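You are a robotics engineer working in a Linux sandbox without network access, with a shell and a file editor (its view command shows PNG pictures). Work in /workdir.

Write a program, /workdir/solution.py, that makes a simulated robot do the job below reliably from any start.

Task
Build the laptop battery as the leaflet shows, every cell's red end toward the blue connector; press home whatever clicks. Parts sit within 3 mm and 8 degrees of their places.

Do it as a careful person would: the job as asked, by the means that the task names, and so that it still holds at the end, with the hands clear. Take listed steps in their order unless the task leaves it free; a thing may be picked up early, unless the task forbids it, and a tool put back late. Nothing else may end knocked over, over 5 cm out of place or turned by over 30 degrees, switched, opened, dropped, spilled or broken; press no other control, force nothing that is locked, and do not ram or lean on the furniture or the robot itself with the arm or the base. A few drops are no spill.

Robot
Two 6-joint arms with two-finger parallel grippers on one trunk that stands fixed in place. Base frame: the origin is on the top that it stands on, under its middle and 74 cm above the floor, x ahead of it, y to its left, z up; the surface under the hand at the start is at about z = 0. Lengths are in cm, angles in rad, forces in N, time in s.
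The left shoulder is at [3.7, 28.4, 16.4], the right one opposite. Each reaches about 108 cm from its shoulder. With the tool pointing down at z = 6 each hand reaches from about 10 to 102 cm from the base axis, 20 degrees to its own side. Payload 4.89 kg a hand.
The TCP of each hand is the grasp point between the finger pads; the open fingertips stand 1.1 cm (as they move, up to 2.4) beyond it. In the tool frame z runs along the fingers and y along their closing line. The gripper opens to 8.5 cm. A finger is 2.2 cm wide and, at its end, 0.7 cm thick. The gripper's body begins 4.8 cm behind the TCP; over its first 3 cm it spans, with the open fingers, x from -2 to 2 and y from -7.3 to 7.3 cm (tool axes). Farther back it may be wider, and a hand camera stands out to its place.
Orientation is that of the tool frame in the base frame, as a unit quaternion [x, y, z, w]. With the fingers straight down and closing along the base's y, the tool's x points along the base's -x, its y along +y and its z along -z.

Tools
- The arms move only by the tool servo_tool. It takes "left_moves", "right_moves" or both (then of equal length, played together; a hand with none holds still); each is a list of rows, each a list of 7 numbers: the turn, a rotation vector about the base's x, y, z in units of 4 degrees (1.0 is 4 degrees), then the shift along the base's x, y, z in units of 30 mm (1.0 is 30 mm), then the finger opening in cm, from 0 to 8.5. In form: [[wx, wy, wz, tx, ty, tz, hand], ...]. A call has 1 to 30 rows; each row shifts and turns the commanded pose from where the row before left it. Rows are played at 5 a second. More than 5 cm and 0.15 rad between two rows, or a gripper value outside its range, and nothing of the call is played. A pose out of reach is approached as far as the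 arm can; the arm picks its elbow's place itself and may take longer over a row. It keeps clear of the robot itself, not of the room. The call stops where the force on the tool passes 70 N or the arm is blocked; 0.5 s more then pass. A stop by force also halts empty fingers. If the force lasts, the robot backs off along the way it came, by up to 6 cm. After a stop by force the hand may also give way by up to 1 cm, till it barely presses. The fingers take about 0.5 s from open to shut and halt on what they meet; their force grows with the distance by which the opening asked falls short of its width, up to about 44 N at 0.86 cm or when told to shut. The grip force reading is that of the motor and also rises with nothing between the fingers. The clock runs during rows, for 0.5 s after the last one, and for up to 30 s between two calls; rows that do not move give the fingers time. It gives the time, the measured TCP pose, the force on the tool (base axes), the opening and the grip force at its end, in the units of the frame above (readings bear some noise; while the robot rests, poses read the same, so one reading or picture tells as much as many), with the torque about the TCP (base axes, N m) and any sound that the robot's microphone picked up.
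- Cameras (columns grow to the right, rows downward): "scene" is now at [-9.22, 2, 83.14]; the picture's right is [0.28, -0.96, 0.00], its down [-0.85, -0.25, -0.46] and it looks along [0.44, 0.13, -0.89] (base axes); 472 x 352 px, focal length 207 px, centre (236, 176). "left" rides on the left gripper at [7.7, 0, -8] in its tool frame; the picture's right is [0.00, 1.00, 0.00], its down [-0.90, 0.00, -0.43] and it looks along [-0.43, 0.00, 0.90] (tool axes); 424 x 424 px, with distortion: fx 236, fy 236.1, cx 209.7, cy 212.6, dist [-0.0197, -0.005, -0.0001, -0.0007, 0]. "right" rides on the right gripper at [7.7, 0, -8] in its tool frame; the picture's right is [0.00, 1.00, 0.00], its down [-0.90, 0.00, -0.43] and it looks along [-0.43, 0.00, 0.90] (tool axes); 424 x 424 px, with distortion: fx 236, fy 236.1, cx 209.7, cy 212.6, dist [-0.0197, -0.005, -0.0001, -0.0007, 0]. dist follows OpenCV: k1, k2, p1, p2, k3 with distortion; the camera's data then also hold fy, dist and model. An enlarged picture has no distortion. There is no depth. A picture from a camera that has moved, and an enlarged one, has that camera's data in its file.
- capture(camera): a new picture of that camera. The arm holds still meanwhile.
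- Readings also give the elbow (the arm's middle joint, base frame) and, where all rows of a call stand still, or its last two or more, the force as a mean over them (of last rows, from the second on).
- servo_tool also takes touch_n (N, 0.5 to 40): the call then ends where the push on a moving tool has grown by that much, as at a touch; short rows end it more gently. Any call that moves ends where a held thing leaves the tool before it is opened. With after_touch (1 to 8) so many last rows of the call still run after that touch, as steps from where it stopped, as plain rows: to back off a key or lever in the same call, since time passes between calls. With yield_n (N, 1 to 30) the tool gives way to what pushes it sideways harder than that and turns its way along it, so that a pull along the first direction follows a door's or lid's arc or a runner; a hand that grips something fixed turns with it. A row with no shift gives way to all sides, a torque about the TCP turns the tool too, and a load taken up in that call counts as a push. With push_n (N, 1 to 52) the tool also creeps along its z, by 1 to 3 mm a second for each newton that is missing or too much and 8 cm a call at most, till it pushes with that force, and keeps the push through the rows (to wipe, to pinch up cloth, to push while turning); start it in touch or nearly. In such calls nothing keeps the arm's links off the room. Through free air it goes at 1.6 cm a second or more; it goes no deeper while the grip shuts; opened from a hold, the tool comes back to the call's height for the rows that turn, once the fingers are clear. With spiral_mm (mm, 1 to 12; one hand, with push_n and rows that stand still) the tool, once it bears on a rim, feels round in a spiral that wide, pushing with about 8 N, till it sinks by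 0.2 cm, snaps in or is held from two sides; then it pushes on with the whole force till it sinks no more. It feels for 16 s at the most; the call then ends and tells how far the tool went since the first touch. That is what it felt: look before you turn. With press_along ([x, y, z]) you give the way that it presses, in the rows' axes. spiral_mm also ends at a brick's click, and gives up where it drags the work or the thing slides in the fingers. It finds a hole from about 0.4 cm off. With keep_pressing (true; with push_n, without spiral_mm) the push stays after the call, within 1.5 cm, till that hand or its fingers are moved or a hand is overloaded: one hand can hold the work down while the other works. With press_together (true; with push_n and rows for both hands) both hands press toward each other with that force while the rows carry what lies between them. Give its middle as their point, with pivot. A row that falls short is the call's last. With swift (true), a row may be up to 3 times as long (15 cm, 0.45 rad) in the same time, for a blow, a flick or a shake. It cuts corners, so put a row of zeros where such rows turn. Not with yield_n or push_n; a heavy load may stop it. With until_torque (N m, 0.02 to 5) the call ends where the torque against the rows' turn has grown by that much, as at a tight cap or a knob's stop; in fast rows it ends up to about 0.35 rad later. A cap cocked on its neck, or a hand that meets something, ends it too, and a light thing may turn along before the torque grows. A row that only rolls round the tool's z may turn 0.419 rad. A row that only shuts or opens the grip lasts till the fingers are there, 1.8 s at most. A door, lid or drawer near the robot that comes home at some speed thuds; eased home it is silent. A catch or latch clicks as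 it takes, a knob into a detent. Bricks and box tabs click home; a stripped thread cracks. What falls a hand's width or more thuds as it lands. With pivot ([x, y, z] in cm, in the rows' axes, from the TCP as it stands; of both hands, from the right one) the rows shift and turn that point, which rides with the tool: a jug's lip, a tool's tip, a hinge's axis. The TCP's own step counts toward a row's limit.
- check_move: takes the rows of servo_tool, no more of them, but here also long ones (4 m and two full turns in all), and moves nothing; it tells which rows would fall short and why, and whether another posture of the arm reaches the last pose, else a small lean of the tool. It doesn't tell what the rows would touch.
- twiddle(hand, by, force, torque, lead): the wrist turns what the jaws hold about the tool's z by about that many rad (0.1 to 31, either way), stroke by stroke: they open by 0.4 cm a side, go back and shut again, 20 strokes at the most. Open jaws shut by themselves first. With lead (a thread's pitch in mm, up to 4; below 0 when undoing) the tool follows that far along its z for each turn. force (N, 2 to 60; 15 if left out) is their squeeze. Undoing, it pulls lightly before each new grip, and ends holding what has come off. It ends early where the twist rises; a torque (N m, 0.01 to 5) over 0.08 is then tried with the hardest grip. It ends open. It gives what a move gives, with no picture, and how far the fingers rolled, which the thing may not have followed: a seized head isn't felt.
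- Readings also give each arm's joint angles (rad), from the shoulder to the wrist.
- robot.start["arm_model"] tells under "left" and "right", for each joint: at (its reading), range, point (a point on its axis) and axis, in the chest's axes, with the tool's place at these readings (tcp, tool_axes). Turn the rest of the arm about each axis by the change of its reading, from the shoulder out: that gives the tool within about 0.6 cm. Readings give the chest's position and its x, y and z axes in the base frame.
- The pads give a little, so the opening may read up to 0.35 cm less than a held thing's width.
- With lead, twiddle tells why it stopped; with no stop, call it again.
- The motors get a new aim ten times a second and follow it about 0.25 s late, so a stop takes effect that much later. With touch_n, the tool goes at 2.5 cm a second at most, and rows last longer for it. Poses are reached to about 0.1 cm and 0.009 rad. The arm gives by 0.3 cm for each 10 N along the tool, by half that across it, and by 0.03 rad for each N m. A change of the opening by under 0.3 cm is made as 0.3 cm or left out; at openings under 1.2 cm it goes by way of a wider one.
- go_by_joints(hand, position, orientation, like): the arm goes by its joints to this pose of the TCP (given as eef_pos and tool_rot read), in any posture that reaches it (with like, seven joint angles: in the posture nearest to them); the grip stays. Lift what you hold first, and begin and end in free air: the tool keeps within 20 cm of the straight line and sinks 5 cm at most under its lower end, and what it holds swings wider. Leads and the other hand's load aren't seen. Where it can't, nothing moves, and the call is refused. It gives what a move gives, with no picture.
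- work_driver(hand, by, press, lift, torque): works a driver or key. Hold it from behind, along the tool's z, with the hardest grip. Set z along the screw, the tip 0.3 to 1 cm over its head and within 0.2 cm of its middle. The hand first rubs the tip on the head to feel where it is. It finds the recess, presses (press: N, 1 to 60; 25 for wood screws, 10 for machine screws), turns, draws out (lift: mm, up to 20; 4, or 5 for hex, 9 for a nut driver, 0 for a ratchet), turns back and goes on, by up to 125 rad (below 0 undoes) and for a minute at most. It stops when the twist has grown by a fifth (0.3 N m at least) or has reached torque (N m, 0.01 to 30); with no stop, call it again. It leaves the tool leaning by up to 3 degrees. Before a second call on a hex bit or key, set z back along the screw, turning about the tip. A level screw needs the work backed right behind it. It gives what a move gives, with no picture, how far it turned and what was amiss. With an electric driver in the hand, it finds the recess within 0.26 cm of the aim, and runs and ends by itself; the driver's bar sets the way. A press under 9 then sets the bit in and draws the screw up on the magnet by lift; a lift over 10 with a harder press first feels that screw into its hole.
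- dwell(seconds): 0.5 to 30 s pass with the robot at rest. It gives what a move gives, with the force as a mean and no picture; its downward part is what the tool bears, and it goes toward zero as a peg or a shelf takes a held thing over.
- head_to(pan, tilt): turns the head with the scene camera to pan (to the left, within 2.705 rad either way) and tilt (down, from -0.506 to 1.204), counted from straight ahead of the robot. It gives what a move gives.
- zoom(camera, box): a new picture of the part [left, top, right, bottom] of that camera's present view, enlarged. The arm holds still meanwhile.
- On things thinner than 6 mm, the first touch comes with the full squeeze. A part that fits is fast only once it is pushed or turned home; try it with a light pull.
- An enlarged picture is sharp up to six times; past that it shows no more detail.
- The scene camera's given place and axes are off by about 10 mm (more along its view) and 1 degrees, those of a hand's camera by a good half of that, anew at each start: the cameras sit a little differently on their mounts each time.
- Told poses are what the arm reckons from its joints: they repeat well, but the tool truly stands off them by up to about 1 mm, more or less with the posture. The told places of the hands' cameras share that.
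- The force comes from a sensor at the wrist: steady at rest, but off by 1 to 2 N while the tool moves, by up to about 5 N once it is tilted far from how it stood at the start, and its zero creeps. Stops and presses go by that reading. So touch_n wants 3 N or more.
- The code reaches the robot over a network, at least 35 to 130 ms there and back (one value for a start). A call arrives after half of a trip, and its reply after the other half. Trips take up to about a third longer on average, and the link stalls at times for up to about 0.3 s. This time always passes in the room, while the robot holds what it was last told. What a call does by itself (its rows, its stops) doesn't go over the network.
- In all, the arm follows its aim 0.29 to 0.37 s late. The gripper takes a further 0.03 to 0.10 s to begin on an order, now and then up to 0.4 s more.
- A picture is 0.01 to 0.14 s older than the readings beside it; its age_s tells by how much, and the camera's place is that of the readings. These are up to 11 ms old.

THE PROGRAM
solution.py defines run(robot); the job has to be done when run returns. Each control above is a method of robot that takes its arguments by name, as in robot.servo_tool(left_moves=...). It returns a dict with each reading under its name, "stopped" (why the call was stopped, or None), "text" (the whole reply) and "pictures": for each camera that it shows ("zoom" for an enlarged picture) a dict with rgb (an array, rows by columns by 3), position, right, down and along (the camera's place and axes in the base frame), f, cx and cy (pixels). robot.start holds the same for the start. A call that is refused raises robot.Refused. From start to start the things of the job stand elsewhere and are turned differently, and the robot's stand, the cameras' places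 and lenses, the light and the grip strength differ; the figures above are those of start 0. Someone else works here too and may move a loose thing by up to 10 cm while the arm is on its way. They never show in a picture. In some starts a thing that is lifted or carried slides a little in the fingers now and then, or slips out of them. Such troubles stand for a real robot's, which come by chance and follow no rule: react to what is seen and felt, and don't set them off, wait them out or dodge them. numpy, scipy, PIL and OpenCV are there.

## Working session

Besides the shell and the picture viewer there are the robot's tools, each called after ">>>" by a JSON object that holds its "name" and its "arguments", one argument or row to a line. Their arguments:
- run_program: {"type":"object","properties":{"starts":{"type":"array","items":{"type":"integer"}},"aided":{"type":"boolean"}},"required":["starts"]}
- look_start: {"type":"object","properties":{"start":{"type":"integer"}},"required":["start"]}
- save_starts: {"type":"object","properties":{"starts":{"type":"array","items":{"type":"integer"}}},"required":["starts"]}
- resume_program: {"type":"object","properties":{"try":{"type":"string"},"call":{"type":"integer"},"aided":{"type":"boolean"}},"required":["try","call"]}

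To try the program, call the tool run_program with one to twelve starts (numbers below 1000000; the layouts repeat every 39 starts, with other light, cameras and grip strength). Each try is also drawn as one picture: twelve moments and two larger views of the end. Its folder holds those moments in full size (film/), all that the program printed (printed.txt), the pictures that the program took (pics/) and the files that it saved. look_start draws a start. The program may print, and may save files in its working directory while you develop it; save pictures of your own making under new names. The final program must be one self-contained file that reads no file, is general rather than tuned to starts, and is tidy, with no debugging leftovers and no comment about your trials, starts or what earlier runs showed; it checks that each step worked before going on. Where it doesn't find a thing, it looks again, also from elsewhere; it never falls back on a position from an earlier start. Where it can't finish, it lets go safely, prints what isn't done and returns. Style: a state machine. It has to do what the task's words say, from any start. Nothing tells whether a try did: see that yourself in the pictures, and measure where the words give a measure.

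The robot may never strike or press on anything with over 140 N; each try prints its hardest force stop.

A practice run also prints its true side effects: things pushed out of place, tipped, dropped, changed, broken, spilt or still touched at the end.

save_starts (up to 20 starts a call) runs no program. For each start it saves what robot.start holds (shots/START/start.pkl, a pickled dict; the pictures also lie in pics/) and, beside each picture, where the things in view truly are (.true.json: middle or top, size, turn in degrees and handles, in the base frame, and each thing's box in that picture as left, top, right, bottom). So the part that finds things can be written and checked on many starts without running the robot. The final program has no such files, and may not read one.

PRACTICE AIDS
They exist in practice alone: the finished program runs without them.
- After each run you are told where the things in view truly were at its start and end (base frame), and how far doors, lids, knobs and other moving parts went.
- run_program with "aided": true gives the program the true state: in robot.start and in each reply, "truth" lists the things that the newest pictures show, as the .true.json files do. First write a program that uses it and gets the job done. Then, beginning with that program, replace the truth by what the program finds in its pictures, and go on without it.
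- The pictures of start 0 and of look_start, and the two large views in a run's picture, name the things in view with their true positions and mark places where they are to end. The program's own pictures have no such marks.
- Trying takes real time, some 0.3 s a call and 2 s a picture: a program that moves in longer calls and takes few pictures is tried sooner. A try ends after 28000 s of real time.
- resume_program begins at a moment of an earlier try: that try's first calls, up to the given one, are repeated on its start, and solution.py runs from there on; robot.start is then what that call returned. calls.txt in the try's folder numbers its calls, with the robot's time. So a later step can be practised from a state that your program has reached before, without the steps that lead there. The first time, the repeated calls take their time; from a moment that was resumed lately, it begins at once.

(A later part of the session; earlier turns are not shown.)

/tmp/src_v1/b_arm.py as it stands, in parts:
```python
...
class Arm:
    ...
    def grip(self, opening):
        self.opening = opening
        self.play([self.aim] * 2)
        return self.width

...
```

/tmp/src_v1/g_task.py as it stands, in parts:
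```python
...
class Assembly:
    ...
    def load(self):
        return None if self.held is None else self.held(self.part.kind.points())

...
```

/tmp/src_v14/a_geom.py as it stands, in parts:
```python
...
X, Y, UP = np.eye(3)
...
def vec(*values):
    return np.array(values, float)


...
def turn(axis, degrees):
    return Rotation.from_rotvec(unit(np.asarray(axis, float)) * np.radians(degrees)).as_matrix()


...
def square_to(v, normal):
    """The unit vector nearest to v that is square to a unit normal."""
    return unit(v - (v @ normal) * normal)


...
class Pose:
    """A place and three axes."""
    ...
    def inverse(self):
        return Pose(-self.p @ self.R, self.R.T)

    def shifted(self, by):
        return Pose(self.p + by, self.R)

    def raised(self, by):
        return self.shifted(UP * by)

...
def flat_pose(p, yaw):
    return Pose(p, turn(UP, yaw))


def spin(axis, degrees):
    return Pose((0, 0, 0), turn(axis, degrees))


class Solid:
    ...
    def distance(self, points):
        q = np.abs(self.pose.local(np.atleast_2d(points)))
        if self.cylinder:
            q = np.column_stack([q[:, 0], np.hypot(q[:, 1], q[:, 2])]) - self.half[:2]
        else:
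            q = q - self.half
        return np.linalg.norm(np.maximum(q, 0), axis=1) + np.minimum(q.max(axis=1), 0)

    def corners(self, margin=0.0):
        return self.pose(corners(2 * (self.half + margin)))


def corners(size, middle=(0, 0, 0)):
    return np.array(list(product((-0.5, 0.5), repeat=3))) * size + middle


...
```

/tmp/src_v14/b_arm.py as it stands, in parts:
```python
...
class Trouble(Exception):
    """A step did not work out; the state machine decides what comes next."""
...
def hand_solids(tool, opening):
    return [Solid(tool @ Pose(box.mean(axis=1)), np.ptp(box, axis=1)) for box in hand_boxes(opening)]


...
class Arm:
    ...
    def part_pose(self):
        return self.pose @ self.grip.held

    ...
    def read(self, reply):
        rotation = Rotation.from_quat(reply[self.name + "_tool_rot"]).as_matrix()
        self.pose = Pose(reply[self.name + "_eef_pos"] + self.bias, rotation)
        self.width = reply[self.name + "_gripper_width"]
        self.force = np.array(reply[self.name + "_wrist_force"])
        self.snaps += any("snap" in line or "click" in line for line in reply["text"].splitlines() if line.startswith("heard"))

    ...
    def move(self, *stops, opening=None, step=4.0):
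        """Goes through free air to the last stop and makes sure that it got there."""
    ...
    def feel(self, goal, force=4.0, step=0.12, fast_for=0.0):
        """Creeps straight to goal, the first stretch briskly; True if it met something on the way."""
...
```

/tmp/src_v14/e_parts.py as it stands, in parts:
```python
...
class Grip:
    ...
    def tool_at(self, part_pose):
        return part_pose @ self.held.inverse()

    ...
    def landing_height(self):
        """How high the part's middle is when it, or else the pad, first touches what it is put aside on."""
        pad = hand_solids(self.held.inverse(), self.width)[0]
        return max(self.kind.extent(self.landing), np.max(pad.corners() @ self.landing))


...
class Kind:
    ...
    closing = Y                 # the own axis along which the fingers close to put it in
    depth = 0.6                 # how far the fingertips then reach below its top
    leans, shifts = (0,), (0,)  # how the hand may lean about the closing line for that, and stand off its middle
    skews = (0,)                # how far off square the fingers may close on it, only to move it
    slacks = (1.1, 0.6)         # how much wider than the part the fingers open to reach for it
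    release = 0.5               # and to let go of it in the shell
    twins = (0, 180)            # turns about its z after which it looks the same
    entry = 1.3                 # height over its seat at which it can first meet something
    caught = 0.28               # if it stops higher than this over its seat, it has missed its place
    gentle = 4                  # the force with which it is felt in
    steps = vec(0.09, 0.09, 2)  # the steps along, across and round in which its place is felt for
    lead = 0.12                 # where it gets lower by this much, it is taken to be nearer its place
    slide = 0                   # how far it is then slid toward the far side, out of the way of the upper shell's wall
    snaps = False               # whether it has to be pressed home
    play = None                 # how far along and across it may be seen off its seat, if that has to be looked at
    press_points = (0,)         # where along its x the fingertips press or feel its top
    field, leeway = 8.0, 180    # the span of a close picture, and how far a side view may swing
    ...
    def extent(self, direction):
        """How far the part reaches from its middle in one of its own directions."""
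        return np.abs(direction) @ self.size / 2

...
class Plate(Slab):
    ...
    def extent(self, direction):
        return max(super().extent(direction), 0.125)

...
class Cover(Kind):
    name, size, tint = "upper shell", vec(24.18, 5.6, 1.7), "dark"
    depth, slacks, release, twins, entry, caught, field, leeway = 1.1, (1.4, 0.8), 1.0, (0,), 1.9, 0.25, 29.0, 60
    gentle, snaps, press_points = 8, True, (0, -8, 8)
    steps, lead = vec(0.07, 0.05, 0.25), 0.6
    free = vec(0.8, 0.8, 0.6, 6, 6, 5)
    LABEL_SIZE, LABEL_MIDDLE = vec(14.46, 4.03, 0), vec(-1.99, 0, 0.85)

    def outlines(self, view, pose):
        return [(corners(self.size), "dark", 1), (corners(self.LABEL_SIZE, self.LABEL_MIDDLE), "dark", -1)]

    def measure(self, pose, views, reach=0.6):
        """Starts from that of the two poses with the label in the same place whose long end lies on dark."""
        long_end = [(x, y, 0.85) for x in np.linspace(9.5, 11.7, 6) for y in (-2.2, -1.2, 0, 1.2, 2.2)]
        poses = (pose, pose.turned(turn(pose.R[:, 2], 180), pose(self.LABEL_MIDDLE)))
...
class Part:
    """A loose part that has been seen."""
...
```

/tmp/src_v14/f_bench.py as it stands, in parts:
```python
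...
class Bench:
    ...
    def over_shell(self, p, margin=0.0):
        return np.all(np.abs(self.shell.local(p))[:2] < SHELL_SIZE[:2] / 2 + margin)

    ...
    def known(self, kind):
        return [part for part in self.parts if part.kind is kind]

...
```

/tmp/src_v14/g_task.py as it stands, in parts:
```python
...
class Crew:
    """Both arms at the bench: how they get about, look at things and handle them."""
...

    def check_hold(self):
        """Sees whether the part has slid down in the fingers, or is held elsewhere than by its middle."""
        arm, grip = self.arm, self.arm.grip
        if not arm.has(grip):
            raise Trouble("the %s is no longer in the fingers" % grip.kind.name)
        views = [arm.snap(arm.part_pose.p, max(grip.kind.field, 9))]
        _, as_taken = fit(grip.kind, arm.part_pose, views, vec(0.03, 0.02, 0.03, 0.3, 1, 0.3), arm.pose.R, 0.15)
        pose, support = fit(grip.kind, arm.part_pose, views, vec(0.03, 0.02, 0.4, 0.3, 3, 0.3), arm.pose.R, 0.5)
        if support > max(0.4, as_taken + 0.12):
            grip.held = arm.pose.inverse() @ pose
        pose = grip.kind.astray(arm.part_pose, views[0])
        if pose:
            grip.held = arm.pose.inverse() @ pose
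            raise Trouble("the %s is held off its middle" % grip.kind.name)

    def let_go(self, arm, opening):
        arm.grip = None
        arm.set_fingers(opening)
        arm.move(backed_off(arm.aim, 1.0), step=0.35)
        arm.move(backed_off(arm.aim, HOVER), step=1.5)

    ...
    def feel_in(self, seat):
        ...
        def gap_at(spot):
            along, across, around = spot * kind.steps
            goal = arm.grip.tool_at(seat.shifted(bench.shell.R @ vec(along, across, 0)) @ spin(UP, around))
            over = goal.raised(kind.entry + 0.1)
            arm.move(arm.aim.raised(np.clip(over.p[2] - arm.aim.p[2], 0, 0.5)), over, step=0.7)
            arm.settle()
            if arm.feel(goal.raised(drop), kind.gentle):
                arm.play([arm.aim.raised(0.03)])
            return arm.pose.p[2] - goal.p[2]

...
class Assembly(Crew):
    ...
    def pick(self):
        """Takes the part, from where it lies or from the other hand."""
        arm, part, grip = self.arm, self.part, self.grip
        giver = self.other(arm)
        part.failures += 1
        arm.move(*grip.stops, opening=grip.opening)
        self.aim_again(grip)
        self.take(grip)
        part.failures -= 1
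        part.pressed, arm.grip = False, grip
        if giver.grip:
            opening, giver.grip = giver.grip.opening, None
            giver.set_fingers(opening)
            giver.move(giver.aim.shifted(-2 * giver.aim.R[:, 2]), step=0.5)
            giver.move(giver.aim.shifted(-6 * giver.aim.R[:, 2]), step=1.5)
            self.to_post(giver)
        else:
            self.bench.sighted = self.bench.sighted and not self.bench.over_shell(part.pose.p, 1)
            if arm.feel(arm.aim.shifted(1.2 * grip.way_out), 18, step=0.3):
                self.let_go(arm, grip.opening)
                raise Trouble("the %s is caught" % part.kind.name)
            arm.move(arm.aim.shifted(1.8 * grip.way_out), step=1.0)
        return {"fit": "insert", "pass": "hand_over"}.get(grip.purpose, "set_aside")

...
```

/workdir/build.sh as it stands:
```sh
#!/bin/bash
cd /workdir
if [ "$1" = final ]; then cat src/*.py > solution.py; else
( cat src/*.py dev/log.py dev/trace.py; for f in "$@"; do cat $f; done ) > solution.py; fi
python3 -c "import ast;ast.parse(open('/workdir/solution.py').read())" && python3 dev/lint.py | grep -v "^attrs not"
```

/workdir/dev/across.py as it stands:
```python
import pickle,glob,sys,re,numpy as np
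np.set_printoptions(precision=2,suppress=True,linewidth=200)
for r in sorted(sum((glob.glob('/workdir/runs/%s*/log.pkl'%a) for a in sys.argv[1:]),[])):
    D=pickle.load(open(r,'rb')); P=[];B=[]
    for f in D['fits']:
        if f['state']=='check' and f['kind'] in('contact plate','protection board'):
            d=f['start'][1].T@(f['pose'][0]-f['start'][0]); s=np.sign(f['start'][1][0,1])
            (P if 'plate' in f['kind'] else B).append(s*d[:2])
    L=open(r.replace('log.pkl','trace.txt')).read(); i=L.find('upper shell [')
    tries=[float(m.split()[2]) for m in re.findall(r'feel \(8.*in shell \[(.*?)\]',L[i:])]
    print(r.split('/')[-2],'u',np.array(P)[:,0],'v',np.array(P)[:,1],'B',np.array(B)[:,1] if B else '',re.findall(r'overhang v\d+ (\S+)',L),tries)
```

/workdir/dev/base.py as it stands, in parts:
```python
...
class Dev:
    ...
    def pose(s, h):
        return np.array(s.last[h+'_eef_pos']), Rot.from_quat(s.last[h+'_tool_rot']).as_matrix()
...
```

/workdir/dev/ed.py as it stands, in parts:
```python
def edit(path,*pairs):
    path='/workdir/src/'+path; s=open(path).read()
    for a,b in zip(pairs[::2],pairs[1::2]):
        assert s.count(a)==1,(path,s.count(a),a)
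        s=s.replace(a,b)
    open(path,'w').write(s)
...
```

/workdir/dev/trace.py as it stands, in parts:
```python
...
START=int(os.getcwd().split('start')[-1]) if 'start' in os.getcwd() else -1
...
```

```bash
cd /workdir && grep -H "TILT B" runs/0[5-7]*/trace.txt | awk '$6>=5 || $4>=6' | cut -c1-170 | head -60; echo; grep -c "^\[prop_up" runs/0[5-7]*/trace.txt | grep -v ":0"; grep -H "FINAL \(12\|0\|1\|2\|3\) " runs/0[5-7]*/trace.txt | awk '$NF>=4'
```

```text
runs/063_start285/trace.txt:   TILT B 0 -> 10 off -0.05 y -90.0 insert cell clamp call 892 tool [ 8.01 -0.3   5.12] F [-1.4 -0.1 -0.2] 
runs/063_start285/trace.txt:   TILT B 10 -> 3 off 0.04 y -90.0 prop_up upper shell call 947 tool [-1.94  2.39  4.41] F [-1.4 -0.8  3. ] 
runs/063_start287/trace.txt:   TILT B 0 -> 8 off -0.03 y -90.0 insert protection board call 749 tool [-0.88  2.28  4.1 ] F [ 0.   0.2 -1. ] 
runs/063_start287/trace.txt:   TILT B 8 -> 3 off -0.05 y -90.0 prop_up cell clamp call 777 tool [-1.92  2.31  4.42] F [-0.1 -0.1  2.1] 
runs/065_start292/trace.txt:   TILT B 1 -> 5 off 0.11 y -90.0 insert upper shell call 943 tool [-0.12  0.    4.78] F [-0.4 -0.2  1.2] 
runs/065_start294/trace.txt:   TILT B 0 -> 10 off -0.05 y -90.0 insert protection board call 791 tool [-0.91  2.41  4.25] F [ 0.4  0.5 -0.3] 
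runs/065_start294/trace.txt:   TILT B 10 -> 3 off -0.08 y -90.0 prop_up cell clamp call 821 tool [-1.91  2.26  4.41] F [0.8 0.7 2.7] 
runs/065_start295/trace.txt:   TILT B 0 -> 9 off -0.09 y -90.0 insert protection board call 824 tool [-0.77  2.4   4.24] F [-0.1 -0.2  0.5] 
runs/065_start295/trace.txt:   TILT B 9 -> 0 off -0.13 y -90.0 prop_up cell clamp call 852 tool [-1.92  2.36  4.46] F [ 0.7 -0.8  3.1] 
runs/065_start295/trace.txt:   TILT B 0 -> 7 off 0.06 y -90.0 insert cell clamp call 997 tool [ 7.96 -0.15  4.53] F [ 0.5 -0.9  1.5] 
runs/065_start295/trace.txt:   TILT B 7 -> 1 off -0.08 y -90.0 prop_up upper shell call 1037 tool [-1.92  2.33  4.44] F [0.3 1.  3.1] 
runs/065_start298/trace.txt:   TILT B 0 -> 10 off -0.03 y -90.0 insert protection board call 797 tool [-0.92  2.33  4.03] F [0.6 0.1 0. ] 
runs/065_start298/trace.txt:   TILT B 10 -> 2 off -0.09 y -90.0 prop_up cell clamp call 825 tool [-1.98  2.38  4.48] F [ 1.3 -0.6  2.8] 
runs/070_start108/trace.txt:   TILT B 0 -> 6 off -0.06 y -90.0 insert protection board call 871 tool [-0.86  2.34  4.23] F [-0.7 -1.4  3. ] 
runs/070_start108/trace.txt:   TILT B 6 -> 2 off 0.06 y -90.0 prop_up cell clamp call 901 tool [-1.92  2.41  4.41] F [-0.2 -1.6  4.1] 
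runs/070_start108/trace.txt:   TILT B 0 -> 5 off 0.04 y -90.0 insert upper shell call 1164 tool [-0.02  0.01  4.77] F [-0.2 -1.5  3.3] 
runs/070_start70/trace.txt:   TILT B 0 -> 10 off 0.01 y -90.0 insert protection board call 791 tool [-0.94  2.36  3.92] F [ 1.3 -0.1 -1. ] 
runs/070_start70/trace.txt:   TILT B 10 -> 1 off 0.06 y -90.0 prop_up cell clamp call 820 tool [-1.92  2.24  4.42] F [ 1.8 -0.3  1.8] 
runs/070_start73/trace.txt:   TILT B 0 -> 6 off -0.05 y -90.0 insert protection board call 847 tool [-0.93  2.36  4.16] F [-0.8 -0.1 -0.8] 
runs/070_start73/trace.txt:   TILT B 6 -> 1 off 0.01 y -90.0 prop_up cell clamp call 873 tool [-1.81  2.36  4.42] F [-0.9 -0.7  3.5] 
runs/070_start77/trace.txt:   TILT B 0 -> 9 off 0.01 y -90.0 insert protection board call 782 tool [-0.94  2.34  4.1 ] F [0.4 0.3 0.6] 
runs/070_start77/trace.txt:   TILT B 9 -> 1 off 0.06 y -90.0 prop_up cell clamp call 810 tool [-1.92  2.45  4.42] F [-0.3  0.9  3. ] 
runs/070_start77/trace.txt:   TILT B 1 -> 5 off 0.05 y -90.0 insert upper shell call 994 tool [0.04 0.03 4.7 ] F [-0.7  1.4  1. ] 

runs/050_start183/trace.txt:1
runs/050_start195/trace.txt:1
runs/050_start196/trace.txt:1
runs/050_start197/trace.txt:1
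runs/050_start199/trace.txt:1
runs/054_start204/trace.txt:1
runs/054_start206/trace.txt:1
runs/054_start210/trace.txt:1
runs/054_start211/trace.txt:1
runs/055_start215/trace.txt:1
runs/055_start216/trace.txt:1
runs/056_start221/trace.txt:2
runs/057_start221/trace.txt:1
runs/058_start241/trace.txt:1
runs/059_start249/trace.txt:1
runs/059_start251/trace.txt:1
runs/059_start255/trace.txt:1
runs/059_start257/trace.txt:1
runs/061_start275/trace.txt:2
runs/063_start285/trace.txt:1
runs/063_start287/trace.txt:1
runs/065_start294/trace.txt:1
runs/065_start295/trace.txt:2
runs/065_start298/trace.txt:1
runs/070_start108/trace.txt:1
runs/070_start70/trace.txt:1
runs/070_start73/trace.txt:1
runs/070_start77/trace.txt:1
runs/050_start180/trace.txt:   FINAL 1 contact plate [0.01 0.05 0.  ] 0.0 11
runs/055_start218/trace.txt:   FINAL 0 contact plate [-0.12 -0.05  0.  ] 0.0 4
runs/055_start218/trace.txt:   FINAL 3 contact plate [-0.1  -0.05  0.  ] 0.0 5
runs/055_start219/trace.txt:   FINAL 12 protection board [-0.01 -0.06  0.05] 0.0 10
runs/055_start221/trace.txt:   FINAL 12 protection board [-0.01 -0.06  0.05] 0.0 9
runs/059_start251/trace.txt:   FINAL 3 contact plate [ 0.1  -0.05  0.  ] 0.0 8
runs/061_start256/trace.txt:   FINAL 3 contact plate [-0.   -0.05  0.  ] 0.0 8
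runs/070_start77/trace.txt:   FINAL 0 contact plate [-0.12 -0.05  0.  ] 0.0 9
```

```bash
cd /workdir && grep -H "TILT [0-3]" runs/0[6-7]*/trace.txt | awk '$6>=6' | cut -c6-170 | head -70; python3 dev/across.py 065 070 | cut -c1-200
```

```text
063_start278/trace.txt:   TILT 1 0 -> 6 off 0.08 y -90.0 examine cell call 288 tool [10.11  6.27 11.56] F [0.8 0.2 0.9] 
063_start278/trace.txt:   TILT 0 0 -> 7 off -0.14 y -90.0 examine cell call 400 tool [ 9.97  6.28 11.55] F [0.1 0.4 0.8] 
063_start278/trace.txt:   TILT 0 7 -> 9 off -0.11 y -90.0 insert protection board call 714 tool [-0.9   2.39  4.21] F [-1.1 -0.7  0.1] 
063_start278/trace.txt:   TILT 0 9 -> 11 off -0.17 y -90.0 press cell clamp call 818 tool [ 1.09 -0.21  4.93] F [-1.  -1.   0.2] 
063_start279/trace.txt:   TILT 0 0 -> 11 off -0.17 y -90.0 insert cell call 406 tool [-7.4  -1.36  4.48] F [-0.3  0.3 -0.2] 
063_start280/trace.txt:   TILT 3 0 -> 14 off 0.14 y -90.0 inspect_plate thermal fuse call 479 tool [-10.     6.26  11.59] F [-0.3 -0.5  0.3] 
063_start281/trace.txt:   TILT 2 0 -> 6 off 0.01 y -90.0 insert cell call 461 tool [ 6.13 -1.36  5.44] F [ 0.4 -0.2  0. ] 
063_start283/trace.txt:   TILT 0 0 -> 9 off -0.10 y -90.0 insert cell call 294 tool [-7.4   0.89  3.67] F [ 0.7 -0.2  0.3] 
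063_start283/trace.txt:   TILT 0 9 -> 11 off -0.12 y -90.0 insert cell call 437 tool [-7.66 -1.44  5.32] F [ 0.5 -0.3 -0.6] 
063_start283/trace.txt:   TILT 3 0 -> 8 off 0.10 y -90.0 insert cell call 517 tool [ 5.62 -1.32  4.47] F [ 0.3 -0.1  0. ] 
063_start283/trace.txt:   TILT 0 11 -> 13 off -0.15 y -90.0 inspect_plate protection board call 723 tool [-4.39 -5.06  6.65] F [ 0.5  0.  -0.6] 
063_start284/trace.txt:   TILT 3 0 -> 14 off 0.10 y -90.0 insert cell call 392 tool [5.92 0.83 3.48] F [-0.6  0.4  0.5] 
063_start285/trace.txt:   TILT 3 0 -> 7 off 0.06 y -90.0 examine cell call 384 tool [-10.    6.2  11.5] F [ 0.7 -0.2 -0.4] 
063_start287/trace.txt:   TILT 3 0 -> 8 off 0.04 y -90.0 insert cell call 498 tool [ 5.94 -1.42  4.28] F [-0.4 -0.1 -0.2] 
065_start289/trace.txt:   TILT 1 0 -> 8 off 0.01 y -90.0 insert cell call 319 tool [-7.66  0.82  3.55] F [-0.2 -0.1 -0.3] 
065_start289/trace.txt:   TILT 2 4 -> 7 off 0.07 y -90.0 insert cell call 379 tool [-0.77  0.86  3.45] F [ 0.1 -0.3  0.2] 
065_start290/trace.txt:   TILT 2 0 -> 6 off -0.01 y -90.0 insert cell call 329 tool [-0.84  0.85  3.51] F [ 0.6 -0.6  0.1] 
065_start291/trace.txt:   TILT 1 0 -> 8 off 0.11 y -90.0 insert cell call 297 tool [-7.72  0.89  3.59] F [-0.1  0.5  0.1] 
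065_start291/trace.txt:   TILT 3 4 -> 6 off 0.11 y -90.0 insert cell call 370 tool [6.08 0.87 3.59] F [-0.3  0.4  0.4] 
065_start291/trace.txt:   TILT 0 0 -> 6 off -0.02 y -90.0 insert thermal fuse call 641 tool [11.12 -1.58  4.22] F [-0.7  0.3  2.1] 
065_start293/trace.txt:   TILT 3 0 -> 12 off 0.19 y -90.0 insert cell call 415 tool [5.98 0.87 3.53] F [ 0.  -0.2  0.2] 
065_start293/trace.txt:   TILT 3 12 -> 10 off 0.19 y -90.0 insert cell call 525 tool [ 5.58 -1.36  4.36] F [ 0.2 -1.2  0.6] 
065_start293/trace.txt:   TILT 3 4 -> 9 off 0.21 y -90.0 straighten thermal fuse call 549 tool [ 9.53 -3.26  4.01] F [ 0.3  0.7 -0.5] 
065_start294/trace.txt:   TILT 0 0 -> 13 off -0.16 y -89.0 insert cell call 304 tool [-7.74  0.91  3.65] F [-0.5 -0.8  0.1] 
065_start295/trace.txt:   TILT 2 0 -> 7 off 0.08 y -90.0 insert cell call 449 tool [6.05 0.91 5.35] F [ 0.  -0.4 -0.8] 
065_start296/trace.txt:   TILT 0 0 -> 14 off -0.15 y -90.0 examine cell call 302 tool [10.04  6.27 11.5 ] F [-1.4 -0.7  0.5] 
065_start296/trace.txt:   TILT 0 14 -> 12 off -0.21 y -90.0 insert cell clamp call 741 tool [-5.82 -0.32  4.57] F [-0.5  0.1  2. ] 
065_start296/trace.txt:   TILT 0 12 -> 14 off -0.16 y -90.0 press cell clamp call 800 tool [ 1.07 -0.29  7.29] F [-0.1  0.5 -0.7] 
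065_start298/trace.txt:   TILT 2 0 -> 12 off 0.05 y -90.0 insert cell call 373 tool [5.98 0.77 5.36] F [ 0.5 -0.3 -0.4] 
065_start298/trace.txt:   TILT 2 12 -> 8 off 0.05 y -90.0 insert cell call 379 tool [6.05 0.85 3.47] F [0.2 0.  0.2] 
065_start298/trace.txt:   TILT 3 0 -> 6 off 0.09 y -90.0 examine cell call 392 tool [-9.9   6.26 11.51] F [ 0.7 -0.8  0.6] 
065_start299/trace.txt:   TILT 2 0 -> 7 off 0.03 y -91.0 insert cell call 338 tool [-1.32  0.83  3.64] F [0.  0.5 0.1] 
065_start300/trace.txt:   TILT 1 0 -> 6 off 0.11 y -90.0 insert cell clamp call 808 tool [-5.78 -0.25  4.41] F [-0.6  0.8 -0.6] 
067_start32/trace.txt:   TILT 1 0 -> 9 off 0.01 y -90.0 insert cell call 302 tool [-7.75  0.8   3.51] F [0.2 0.4 0. ] 
067_start32/trace.txt:   TILT 1 9 -> 7 off 0.01 y -90.0 insert cell call 303 tool [-7.75  0.79  3.5 ] F [0.1 0.7 0.4] 
070_start68/trace.txt:   TILT 1 0 -> 6 off 0.03 y -90.0 insert cell call 294 tool [-7.72  0.85  3.58] F [-0.5  0.4  0.8] 
070_start68/trace.txt:   TILT 3 0 -> 9 off -0.01 y -90.0 insert cell call 395 tool [6.03 0.86 3.5 ] F [0.2 0.2 1.1] 
070_start68/trace.txt:   TILT 3 9 -> 7 off -0.01 y -90.0 insert cell call 396 tool [6.04 0.86 3.5 ] F [0.  0.  1.2] 
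070_start69/trace.txt:   TILT 1 0 -> 10 off 0.19 y -90.0 examine cell call 373 tool [ 9.92  6.12 11.66] F [-0.3  0.1 -1. ] 
070_start69/trace.txt:   TILT 1 10 -> 8 off 0.08 y -90.0 insert cell call 415 tool [-0.48  0.82  3.72] F [-0.3 -0.2 -1.3] 
070_start69/trace.txt:   TILT 1 0 -> 8 off 0.09 y -90.0 insert cell call 490 tool [-7.68 -1.35  4.25] F [-0.5  0.2 -0.2] 
070_start69/trace.txt:   TILT 3 0 -> 7 off -0.04 y -91.0 set_aside cell call 544 tool [10.02  6.3   7.77] F [-0.2 -0.1  0. ] 
070_start69/trace.txt:   TILT 3 0 -> 11 off 0.09 y -89.0 insert cell clamp call 907 tool [-5.84 -0.22  4.65] F [ 0.1 -0.9  0.4] 
070_start69/trace.txt:   TILT 3 11 -> 13 off 0.19 y -90.0 insert cell clamp call 926 tool [-5.87 -0.33  5.09] F [-0.3 -0.7 -0.9] 
070_start70/trace.txt:   TILT 1 0 -> 12 off 0.02 y -90.0 examine cell call 324 tool [ 9.98  6.22 11.53] F [-0.3  0.9  0.7] 
070_start70/trace.txt:   TILT 1 12 -> 7 off 0.01 y -91.0 insert cell call 351 tool [-0.81  0.83  3.51] F [-0.3  0.   0.6] 
070_start70/trace.txt:   TILT 1 1 -> 7 off 0.00 y -90.0 examine cell call 479 tool [10.01  6.24 11.51] F [0.1 0.6 0.4] 
070_start71/trace.txt:   TILT 2 0 -> 11 off 0.09 y -90.0 insert cell call 376 tool [6.04 0.87 5.33] F [-0.1  0.5 -0.3] 
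070_start71/trace.txt:   TILT 2 11 -> 13 off 0.09 y -90.0 insert cell call 381 tool [5.96 0.86 4.89] F [-0.5 -0.3  0.7] 
070_start71/trace.txt:   TILT 2 13 -> 10 off 0.09 y -90.0 insert cell call 397 tool [6.07 0.88 4.77] F [-0.6  0.5 -0.4] 
070_start71/trace.txt:   TILT 2 10 -> 12 off 0.09 y -90.0 insert cell call 398 tool [6.07 0.89 4.8 ] F [-0.4  0.7 -0.5] 
070_start71/trace.txt:   TILT 2 12 -> 14 off 0.09 y -90.0 insert cell call 399 tool [5.93 0.73 5.35] F [ 0.1 -0.1 -0.9] 
070_start71/trace.txt:   TILT 2 14 -> 9 off 0.09 y -90.0 insert cell call 410 tool [6.05 0.78 3.55] F [-0.3  0.2  0.2] 
070_start71/trace.txt:   TILT 3 0 -> 11 off 0.13 y -91.0 examine cell call 422 tool [-10.02   6.35  11.58] F [-0.9  0.3 -0.8] 
070_start71/trace.txt:   TILT 2 9 -> 7 off 0.09 y -89.0 insert cell call 523 tool [ 6.13 -1.28  5.25] F [-0.2  0.  -0.2] 
070_start72/trace.txt:   TILT 1 0 -> 8 off 0.15 y -90.0 examine cell call 309 tool [10.05  6.25 11.55] F [-0.3  0.8  0.3] 
070_start72/trace.txt:   TILT 2 0 -> 8 off 0.09 y -90.0 insert cell call 367 tool [5.74 0.89 5.37] F [ 0.3  0.6 -0.5] 
070_start72/trace.txt:   TILT 1 8 -> 6 off 0.04 y -90.0 insert cell call 519 tool [ 5.97 -1.39  4.24] F [0.1 0.7 0.2] 
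070_start73/trace.txt:   TILT 2 0 -> 12 off 0.03 y -91.0 insert cell call 440 tool [5.98 0.87 5.32] F [ 0.1 -1.3 -0.7] 
070_start73/trace.txt:   TILT 1 0 -> 6 off -0.02 y -90.0 insert cell call 480 tool [-7.67 -1.4   4.28] F [-0.2 -0.8 -0.4] 
070_start74/trace.txt:   TILT 0 0 -> 8 off -0.05 y -90.0 insert cell call 297 tool [-7.71  0.88  3.56] F [0.4 0.5 0.1] 
070_start74/trace.txt:   TILT 0 8 -> 10 off -0.07 y -90.0 examine connector call 692 tool [15.33 16.15 11.43] F [0.2 0.1 0.4] 
070_start74/trace.txt:   TILT 0 10 -> 12 off -0.10 y -90.0 pick protection board call 803 tool [ 0.01 -8.1   3.87] F [ 0.  -0.3  1.6] 
070_start77/trace.txt:   TILT 1 0 -> 11 off 0.07 y -90.0 examine cell call 304 tool [ 9.98  6.29 11.46] F [0.8 0.6 0.3] 
070_start77/trace.txt:   TILT 1 11 -> 9 off 0.00 y -90.0 insert cell call 325 tool [-0.92  0.84  3.74] F [ 1.3 -0.6  0.2] 
070_start77/trace.txt:   TILT 3 3 -> 6 off 0.07 y -91.0 insert cell call 366 tool [5.63 0.85 3.7 ] F [ 0.5 -0.8  0.6] 
070_start77/trace.txt:   TILT 1 4 -> 8 off 0.10 y -90.0 insert cell call 437 tool [-7.75 -1.27  4.26] F [ 1.6 -0.9  1.4] 
070_start77/trace.txt:   TILT 0 0 -> 8 off -0.08 y -90.0 insert upper shell call 1024 tool [ 0.08 -0.03  3.7 ] F [0.2 0.7 1.2] 
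065_start289 u [-0.05 -0.05 -0.05 -0.03] v [0.04 0.06 0.04 0.02] B [0.03] ['0.02', '0.04'] [1.07, 1.04, 0.12]
065_start290 u [-0.04  0.02 -0.03  0.05] v [0.04 0.06 0.01 0.06] B [0.] ['-0.05', '0.00'] [1.08, 1.07, 0.14]
065_start291 u [-0.12 -0.04 -0.05 -0.05] v [0.08 0.06 0.04 0.06] B [0.03] ['-0.01', '0.00'] [0.11]
065_start292 u [-0.09  0.    0.01  0.05] v [0.07 0.04 0.06 0.05] B [0.11] ['0.05', '0.07'] [0.52, 1.13, 0.82, 0.91, 0.98, 1.15, 0.94, 0.09]
065_start293 u [-0.05 -0.   -0.02 -0.03] v [0.02 0.05 0.06 0.05] B [-0.03] ['-0.03', '-0.02'] [0.98, 0.57, 0.98, 0.63, 0.12]
065_start294 u [-0.02 -0.06 -0.    0.03] v [ 0.03  0.05  0.04 -0.01] B [0.29] ['0.26', '-0.01', '0.03'] [0.99, 0.64, 0.98, 0.57, 0.98, 0.22, 1.24, 0.23, 1.23, 0.66, 0.13]
065_start295 u [-0.1   0.01 -0.06  0.03] v [0.06 0.06 0.08 0.04] B [0.25] ['0.23', '-0.02', '0.20', '-0.02'] [0.55, 0.95, 0.87, 0.7, 0.1]
065_start296 u [ 0.09  0.02 -0.01  0.  ] v [0.06 0.04 0.06 0.04] B [0.01] ['-0.02', '0.01'] [0.16]
065_start297 u [ 0.03  0.05 -0.04  0.04] v [0.02 0.06 0.05 0.05] B [0.05] ['0.02', '0.03'] [0.96, 1.13, 1.04, 0.17]
065_start298 u [-0.07 -0.01 -0.09 -0.02] v [0.01 0.03 0.06 0.06] B [0.27] ['0.24', '-0.03', '-0.04'] [0.17]
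065_start299 u [-0.09 -0.03 -0.05 -0.01] v [0.05 0.04 0.06 0.04] B [-0.02] ['-0.04', '-0.04'] [0.65, 0.14]
065_start300 u [ 0.01 -0.16 -0.01 -0.01] v [0.07 0.06 0.07 0.05] B [0.02] ['0.00', '0.00'] [0.2]
070_start108 u [-0.01 -0.02 -0.02 -0.04] v [0.04 0.05 0.05 0.06] B [-0.1] ['-0.16', '0.02', '0.04'] [1.0, 1.09, 1.0, 0.97, 0.55, 1.12, 0.69, 0.17]
070_start67 u [-0.04 -0.1  -0.05 -0.04] v [0.07 0.04 0.04 0.05] B [0.] ['-0.02', '-0.03'] [0.13]
070_start68 u [ 0.04 -0.02 -0.02 -0.06] v [0.   0.04 0.05 0.05] B [0.09] ['0.06', '0.03'] [0.13]
070_start69 u [-0.04 -0.08 -0.04  0.05] v [0.06 0.05 0.04 0.05] B [0.06] ['0.05', '0.00'] [0.15]
070_start70 u [-0.01 -0.11 -0.04 -0.03] v [0.05 0.06 0.04 0.07] B [0.25] ['0.23', '-0.03', '-0.05'] [0.17]
070_start71 u [-0.11 -0.01 -0.1  -0.11] v [0.06 0.07 0.03 0.06] B [0.07] ['0.02', '0.02'] [0.1]
070_start72 u [-0.05 -0.08 -0.04  0.01] v [0.08 0.08 0.04 0.05] B [0.03] ['0.01', '-0.01'] [0.56, 1.11, 0.55, 0.27, 0.18, 0.19]
070_start73 u [-0.12 -0.06 -0.07  0.03] v [0.01 0.03 0.06 0.06] B [0.22] ['0.19', '-0.02', '-0.02'] [0.12]
070_start74 u [-0.02  0.01 -0.04 -0.03] v [0.07 0.01 0.06 0.04] B [-0.01] ['-0.04', '-0.04'] [1.02, 0.15]
070_start75 u [ 0.02 -0.09  0.01 -0.04] v [0.03 0.02 0.08 0.03] B [0.07] ['0.05', '0.03'] [0.17]
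070_start76 u [-0.   -0.05  0.06  0.02] v [0.07 0.04 0.05 0.02] B [0.] ['-0.02', '-0.03'] [0.94, 0.15]
070_start77 u [-0.08  0.01 -0.04 -0.04] v [0.04 0.04 0.06 0.05] B [0.26] ['0.24', '-0.03', '-0.06'] [0.54, 1.14, 0.99, 1.03, 1.03, 1.13, 0.86, 0.14]
```

```bash
cd /workdir && cat > /tmp/e1.py <<'E'
exec(open('dev/ed.py').read())
edit('e_parts.py',
'''    caught = 0.28               # if it stops''','''    way_in = ()                 # the poses, in its seat's frame, that it passes through from there
    caught = 0.28               # if it stops''',
'''    LABEL_SIZE, LABEL_MIDDLE = vec(14.46''','''    # Its far wall is hooked down behind the protection board first, so that its near wall can come down wide of the plates.
    way_in = [Pose((0, across, gap), turn(X, tip)) for across, gap, tip in
              ((0.37, 1.7, -7), (0.37, 1.0, -7), (0.02, 1.0, -7), (-0.1, 0.65, 0), (0, 0.5, 0))]
    LABEL_SIZE, LABEL_MIDDLE = vec(14.46''',
'''        pad = hand_solids(self.held.inverse(), self.width)[0]
        return max(self.kind.extent(self.landing), np.max(pad.corners() @ self.landing))''',
'''        pads = hand_solids(self.held.inverse(), self.width)[:FINGER_BOXES:FINGER_BOXES // 2]
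        return max(self.kind.extent(self.landing), *(np.max(pad.corners() @ self.landing) for pad in pads))''',
'''when it, or else the pad, first''','''when it, or else a pad, first''')
edit('g_task.py',
'''            goal = arm.grip.tool_at(seat.shifted(bench.shell.R @ vec(along, across, 0)) @ spin(UP, around))
            over = goal.raised(kind.entry + 0.1)
''','''            target = seat.shifted(bench.shell.R @ vec(along, across, 0)) @ spin(UP, around)
            goal, way_in = arm.grip.tool_at(target), [arm.grip.tool_at(target @ pose) for pose in kind.way_in]
            over = goal.raised(kind.entry + 0.1)
''',
'''            if arm.feel(goal.raised(drop), kind.gentle):
''','''            if any(arm.feel(stop, kind.gentle) for stop in (*way_in, goal.raised(drop))):
''',
'''        if support > max(0.4, as_taken + 0.12):
            grip.held = arm.pose.inverse() @ pose
''','''        if as_taken < 0.15 and support < 0.5:
            raise Trouble("the %s has swung round in the fingers" % grip.kind.name)
        if support > max(0.4, as_taken + 0.12):
            grip.held = arm.pose.inverse() @ pose
''',
'''            self.bench.sighted = self.bench.sighted and not self.bench.over_shell(part.pose.p, 1)
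            if arm.feel(arm.aim.shifted(1.2 * grip.way_out), 18, step=0.3):
                self.let_go(arm, grip.opening)
                raise Trouble("the %s is caught" % part.kind.name)
            arm.move(arm.aim.shifted(1.8 * grip.way_out), step=1.0)
''','''            self.lift(grip)
''',
'''    def check_hold(self):
''','''    def lift(self, grip):
        """Raises the part from where it lay, and draws it out from under an arm's base, which bulges over its foot."""
        arm, bench = self.arm, self.bench
        bench.sighted = bench.sighted and not bench.over_shell(self.part.pose.p, 1)
        if arm.feel(arm.aim.shifted(1.2 * grip.way_out), 18, step=0.3):
            self.let_go(arm, grip.opening)
            raise Trouble("the %s is caught" % grip.kind.name)
        for base in self.bases:
            lack = 2.5 - base.distance(arm.part_pose(grip.kind.points)).min()
            if lack > 0:
                arm.feel(arm.aim.shifted(lack * square_to(arm.part_pose.p - base.pose.p, UP)), 5, step=0.4)
        arm.move(arm.aim.shifted(1.8 * grip.way_out), step=1.0)

    def check_hold(self):
''')
E
python3 /tmp/e1.py; sed -n 1,137p src/a_geom.py | grep -n "def square_to" -A4; python3 - <<'E'
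import pickle,glob,numpy as np
for f in sorted(glob.glob('/workdir/shots/*/start.pkl'))[:8]:
    s=pickle.load(open(f,'rb')); print(f,np.add(s['chest position'],s['arm_model']['left']['point'][0]))
E
python3 - <<'E'
import glob,re,collections
rows=[]
for f in sorted(glob.glob('/workdir/runs/0[3-7]*/trace.txt')):
    L=open(f).read().split('\n'); st=''
    for i,l in enumerate(L):
        if l.startswith('['): st=l[1:l.index(']')]
        m=re.match(r'   #(\d+) (.*) v\[(\d+)\] sup (\S+)',l); n=re.match(r'   #(\d+) (.*) v\[(\d+)\] sup (\S+).* d(\[.*?\]) w(\[.*?\])',L[i+1]) if i+1<len(L) else None
        if st=='insert' and m and n and m[3]==n[3]: rows.append((float(m[4]),float(n[4]),m[2],f.split('/')[-2],n[5],n[6]))
for r in sorted(rows)[:14]: print(r)
E
```

```text
42:def square_to(v, normal):
43-    """The unit vector nearest to v that is square to a unit normal."""
44-    return unit(v - (v @ normal) * normal)
45-
46-
/workdir/shots/0/start.pkl [ 6.   41.99 16.41]
/workdir/shots/1/start.pkl [ 6.   42.   16.38]
/workdir/shots/10/start.pkl [ 6.   41.99 16.4 ]
/workdir/shots/11/start.pkl [ 6.  42.  16.4]
/workdir/shots/12/start.pkl [ 6.01 41.99 16.39]
/workdir/shots/13/start.pkl [ 5.99 42.   16.4 ]
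/workdir/shots/14/start.pkl [ 5.98 41.99 16.4 ]
/workdir/shots/15/start.pkl [ 6.01 42.   16.41]
(0.04, 0.29, 'cell', '069_start30', '[-0.04  0.01 -1.77]', '[-0.  -7.9 -0. ]')
(0.04, 0.75, 'rmal fuse', '055_start213', '[0.   0.   0.25]', '[-0.   0.2  0. ]')
(0.07, 0.42, 'cell', '070_start69', '[-0.03 -0.   -0.89]', '[-0.   7.4  0. ]')
(0.11, 0.49, 'cell', '070_start108', '[-0.03  0.02 -0.51]', '[-0.  12.1 -0.1]')
(0.2, 0.91, 'connector', '050_start182', '[0.01 0.01 0.37]', '[-0.   2.2  0. ]')
(0.3, 0.34, 'cell', '055_start215', '[-0.    0.01 -0.5 ]', '[ -0.  -11.1   0.1]')
(0.3, 0.74, 'ell clamp', '050_start183', '[ 0.01 -0.01  0.38]', '[-0.  2. -0.]')
(0.32, 0.95, 'per shell', '054_start211', '[-0.04 -0.01  0.58]', '[-0.   0.1 -0. ]')
(0.33, 0.38, 'ion board', '058_start240', '[ 0.02 -0.01  0.46]', '[ 0.1 -5.3 -0.6]')
(0.34, 0.37, 'per shell', '046_start166', '[-0.25  0.04 -0.01]', '[-0.   0.4  0. ]')
(0.35, 0.51, 'cell', '030_start84', '[ 0.02  0.01 -0.12]', '[ 0.  -8.3 -0. ]')
(0.35, 0.65, 'rmal fuse', '054_start204', '[0.   0.   0.15]', '[-0.   0.4  0. ]')
(0.36, 0.41, 'per shell', '046_start166', '[ 0.21  0.05 -0.01]', '[-0.   0.4 -0.1]')
(0.37, 0.36, 'per shell', '046_start166', '[ 0.19  0.05 -0.01]', '[-0.   0.4  0. ]')
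```

```bash
cd /workdir && grep -n "sup 0.11" -B10 -A32 runs/070_start108/trace.txt | cut -c1-200
```

```text
210-[check] t=595 call=481 
211-[examine] t=595 call=481 cell [-0.89 -1.35]
212-   shell v120 [29.88  5.53  1.09] y-89.89 d[-0.01  0.  ] [29.9, 5.5, 2.2]
213-   recognise cell v[122, 123] #306 sup 0.77 [ 8.55 30.86  1.01] y-93.5 t0.0 R2[0. 0. 1.] T[8.6, 30.8, 0.9] y-94 t141
214-   take_in v122 {'plate': -1, 'ector': -1, 'clamp': -2}
215-   plan right fit cost 2.5 open 2.90 roll 13 z[-0.24  0.19 -0.95] 4.4s
216-[pick] t=620 call=498 
217-   #308 cell v[124] sup 0.74 [ 8.54 30.88  1.  ] y-93.2 t0.0 d[-0.01  0.03 -0.  ] w[-0.   0.   0.3] T[8.6, 30.8, 0.9] y-94 t141
218-   take w 1.80 (1.80) F [-0.4 -1.2  1.9]
219-[insert] t=639 call=509 
220:   #316 cell v[125] sup 0.11 [28.51  6.47  5.5 ] y-90.1 t0.3 d[-0.    0.02 -0.  ] w[-0.  -0.1 -0.1] T[28.5, 6.0, 4.5] y-91 t136
221-   #317 cell v[125] sup 0.49 [28.51  6.4   6.  ] y-90.1 t12.3 d[-0.03  0.02 -0.51] w[-0.  12.1 -0.1] T[28.5, 6.0, 4.5] y-91 t136
222-   HOLD cell truth-expected (tool axes) [0.59 0.02 0.93] tilt 136; taken [-0.06  0.02 -0.49]
223-   feel (5,) touch left [-0.03  0.18  0.86] F [-0.6 -0.9  0. ] w 1.8  in shell [-0.03 -0.03  2.95] turn [-5.44  0.27 -0.13]
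224-   shell v126 [29.86  5.53  1.09] y-89.96 d[ 0.   -0.02] [29.9, 5.5, 2.2]
225-   #326 cell v[128] sup 0.49 [28.52  6.35  5.54] y-90.6 t1.4 d[0.04 0.01 0.02] w[ 0.1 -1.6  0.2] T[28.6, 6.4, 4.2] y-92 t150
226-   #327 cell v[128] sup 0.64 [28.52  6.54  5.16] y-90.8 t2.9 d[-0.    0.01  0.44] w[0.2 2.7 0.4] T[28.6, 6.4, 4.2] y-92 t150
227-   HOLD cell truth-expected (tool axes) [ 0.49 -0.1   1.26] tilt 150; taken [ 0.   -0.01  0.42]
228-   feel (5,) free left [-0.03 -0.03  0.09] F [-2.4 -0.8  3.1] w 1.8  in shell [ 0.04 -0.04  2.28] turn [-0.32  0.44 -0.1 ]
229-   feel (4,) touch left [ 0.02 -0.02  0.45] F [-1.3 -0.8  1.3] w 1.8  in shell [0.03 0.01 1.59] turn [-0.4   0.4  -0.27]
230-   feel (4,) touch left [-0.    0.    0.38] F [ 0.1 -1.3  0.6] w 1.8  in shell [-0.01 -0.09  1.54] turn [ 0.27 -0.18  0.1 ]
231-   feel (4,) touch left [-0.07 -0.02  0.36] F [-1.  -0.8  0.7] w 1.8  in shell [0.03 0.03 1.5 ] turn [-0.24 -0.15 -0.06]
232-   TILT 1 0 -> 2 off 0.04 y -92.0 insert cell call 542 tool [ 0.52 -1.29  4.18] F [-1.2 -1.9  3.8] 
233-   feel (4,) free left [ 0.03 -0.03  0.1 ] F [-1.2 -1.9  3.8] w 1.8  in shell [-0.08  0.03  1.26] turn [ 0.51 -0.07 -0.04]
234-   TILT 1 2 -> 0 off 0.04 y -92.0 insert cell call 543 tool [ 0.51 -1.41  4.15] F [-3.  -0.2  2.5] 
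235-[press] t=691 call=545 
236-   feel (5,) touch left [0.02 0.   0.61] F [-0.7 -1.3  1.6] w 0.0 
237-   heights [-0.09] snapped False
238-[check] t=698 call=549 
239-[examine] t=698 call=549 cell [ 5.97 -1.35]
240-   shell v129 [29.87  5.52  1.09] y-89.99 d[0.01 0.02] [29.9, 5.5, 2.2]
241-   TILT 3 4 -> 1 off 0.11 y -90.0 examine cell call 561 tool [-32.38  18.55  10.88] F [-0.9 -0.7  0.6] 
242-   recognise cell v[131, 132] #347 sup 0.91 [42.46 37.8   1.99] y108.7 t0.0 R2[ 0. -0.  1.] T[42.5, 37.8, 1.9] y109 t0
243-   take_in v131 {'plate': -1, 'ector': -1, 'clamp': -2}
244-   plan left fit cost 0.0 open 2.90 roll 93 z[-0.  0. -1.] 0.8s
245-[pick] t=719 call=566 
246-   #349 cell v[133] sup 0.72 [42.5  37.71  1.99] y108.5 t0.0 d[ 0.04 -0.09 -0.  ] w[-0.  -0.  -0.2] T[42.5, 37.8, 1.9] y109 t0
247-   take w 1.80 (1.80) F [-0.8 -1.   1. ]
248-[insert] t=735 call=575 
249-   !! stopped in row 10 (left hand): the held thing left the tool; the commanded pose is now the measured one t=737.8 [40.19 32.38  8.21]
250-insert: the part slipped out of the fingers
251-[recover] t=738 call=577 
252-   feel (20,) free left [0.03 0.01 0.04] F [-1.  -0.3  0.2] w 0.6 
```

```bash
cd /workdir && sed -i 's/if as_taken < 0.15 and support < 0.5:/if as_taken < 0.15 and support < 0.55:/' src/g_task.py && cat > /tmp/x_cov.py <<'E'

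REPEAT=[3]
_feel_in=Crew.feel_in
def feel_in(self,seat):
    r=_feel_in(self,seat)
    if r and self.part.kind is COVER and REPEAT[0] and not self.snapped:
        REPEAT[0]-=1; print('   AGAIN'); self.arm.feel(self.arm.aim.raised(1.2),15,step=0.2); self.part.failures=-1; return False
    return r
Crew.feel_in=feel_in
E
cat > /tmp/x_part.py <<'E'

REPEAT[0]=2
def after(asm,name,r):
    if name=='sound':
        b=asm.bench
        for i in (4,5,6,7,8,9,10,11,13,14,15): b.places[i].filled=True
        for p in b.places[:-1]: p.upright=[]
        if START%39==30:
            b.places[4].filled=False
            b.parts.append(Part(CELL,flat_pose((8.5,30.9,0.6),-94)))
            for p in b.known(CELL)[:-1]: p.failures=9
    return r
E
./build.sh /tmp/x_cov.py /tmp/x_part.py
```

```text
unused globals []
attrs never used []
lines 2671 longest 145
```

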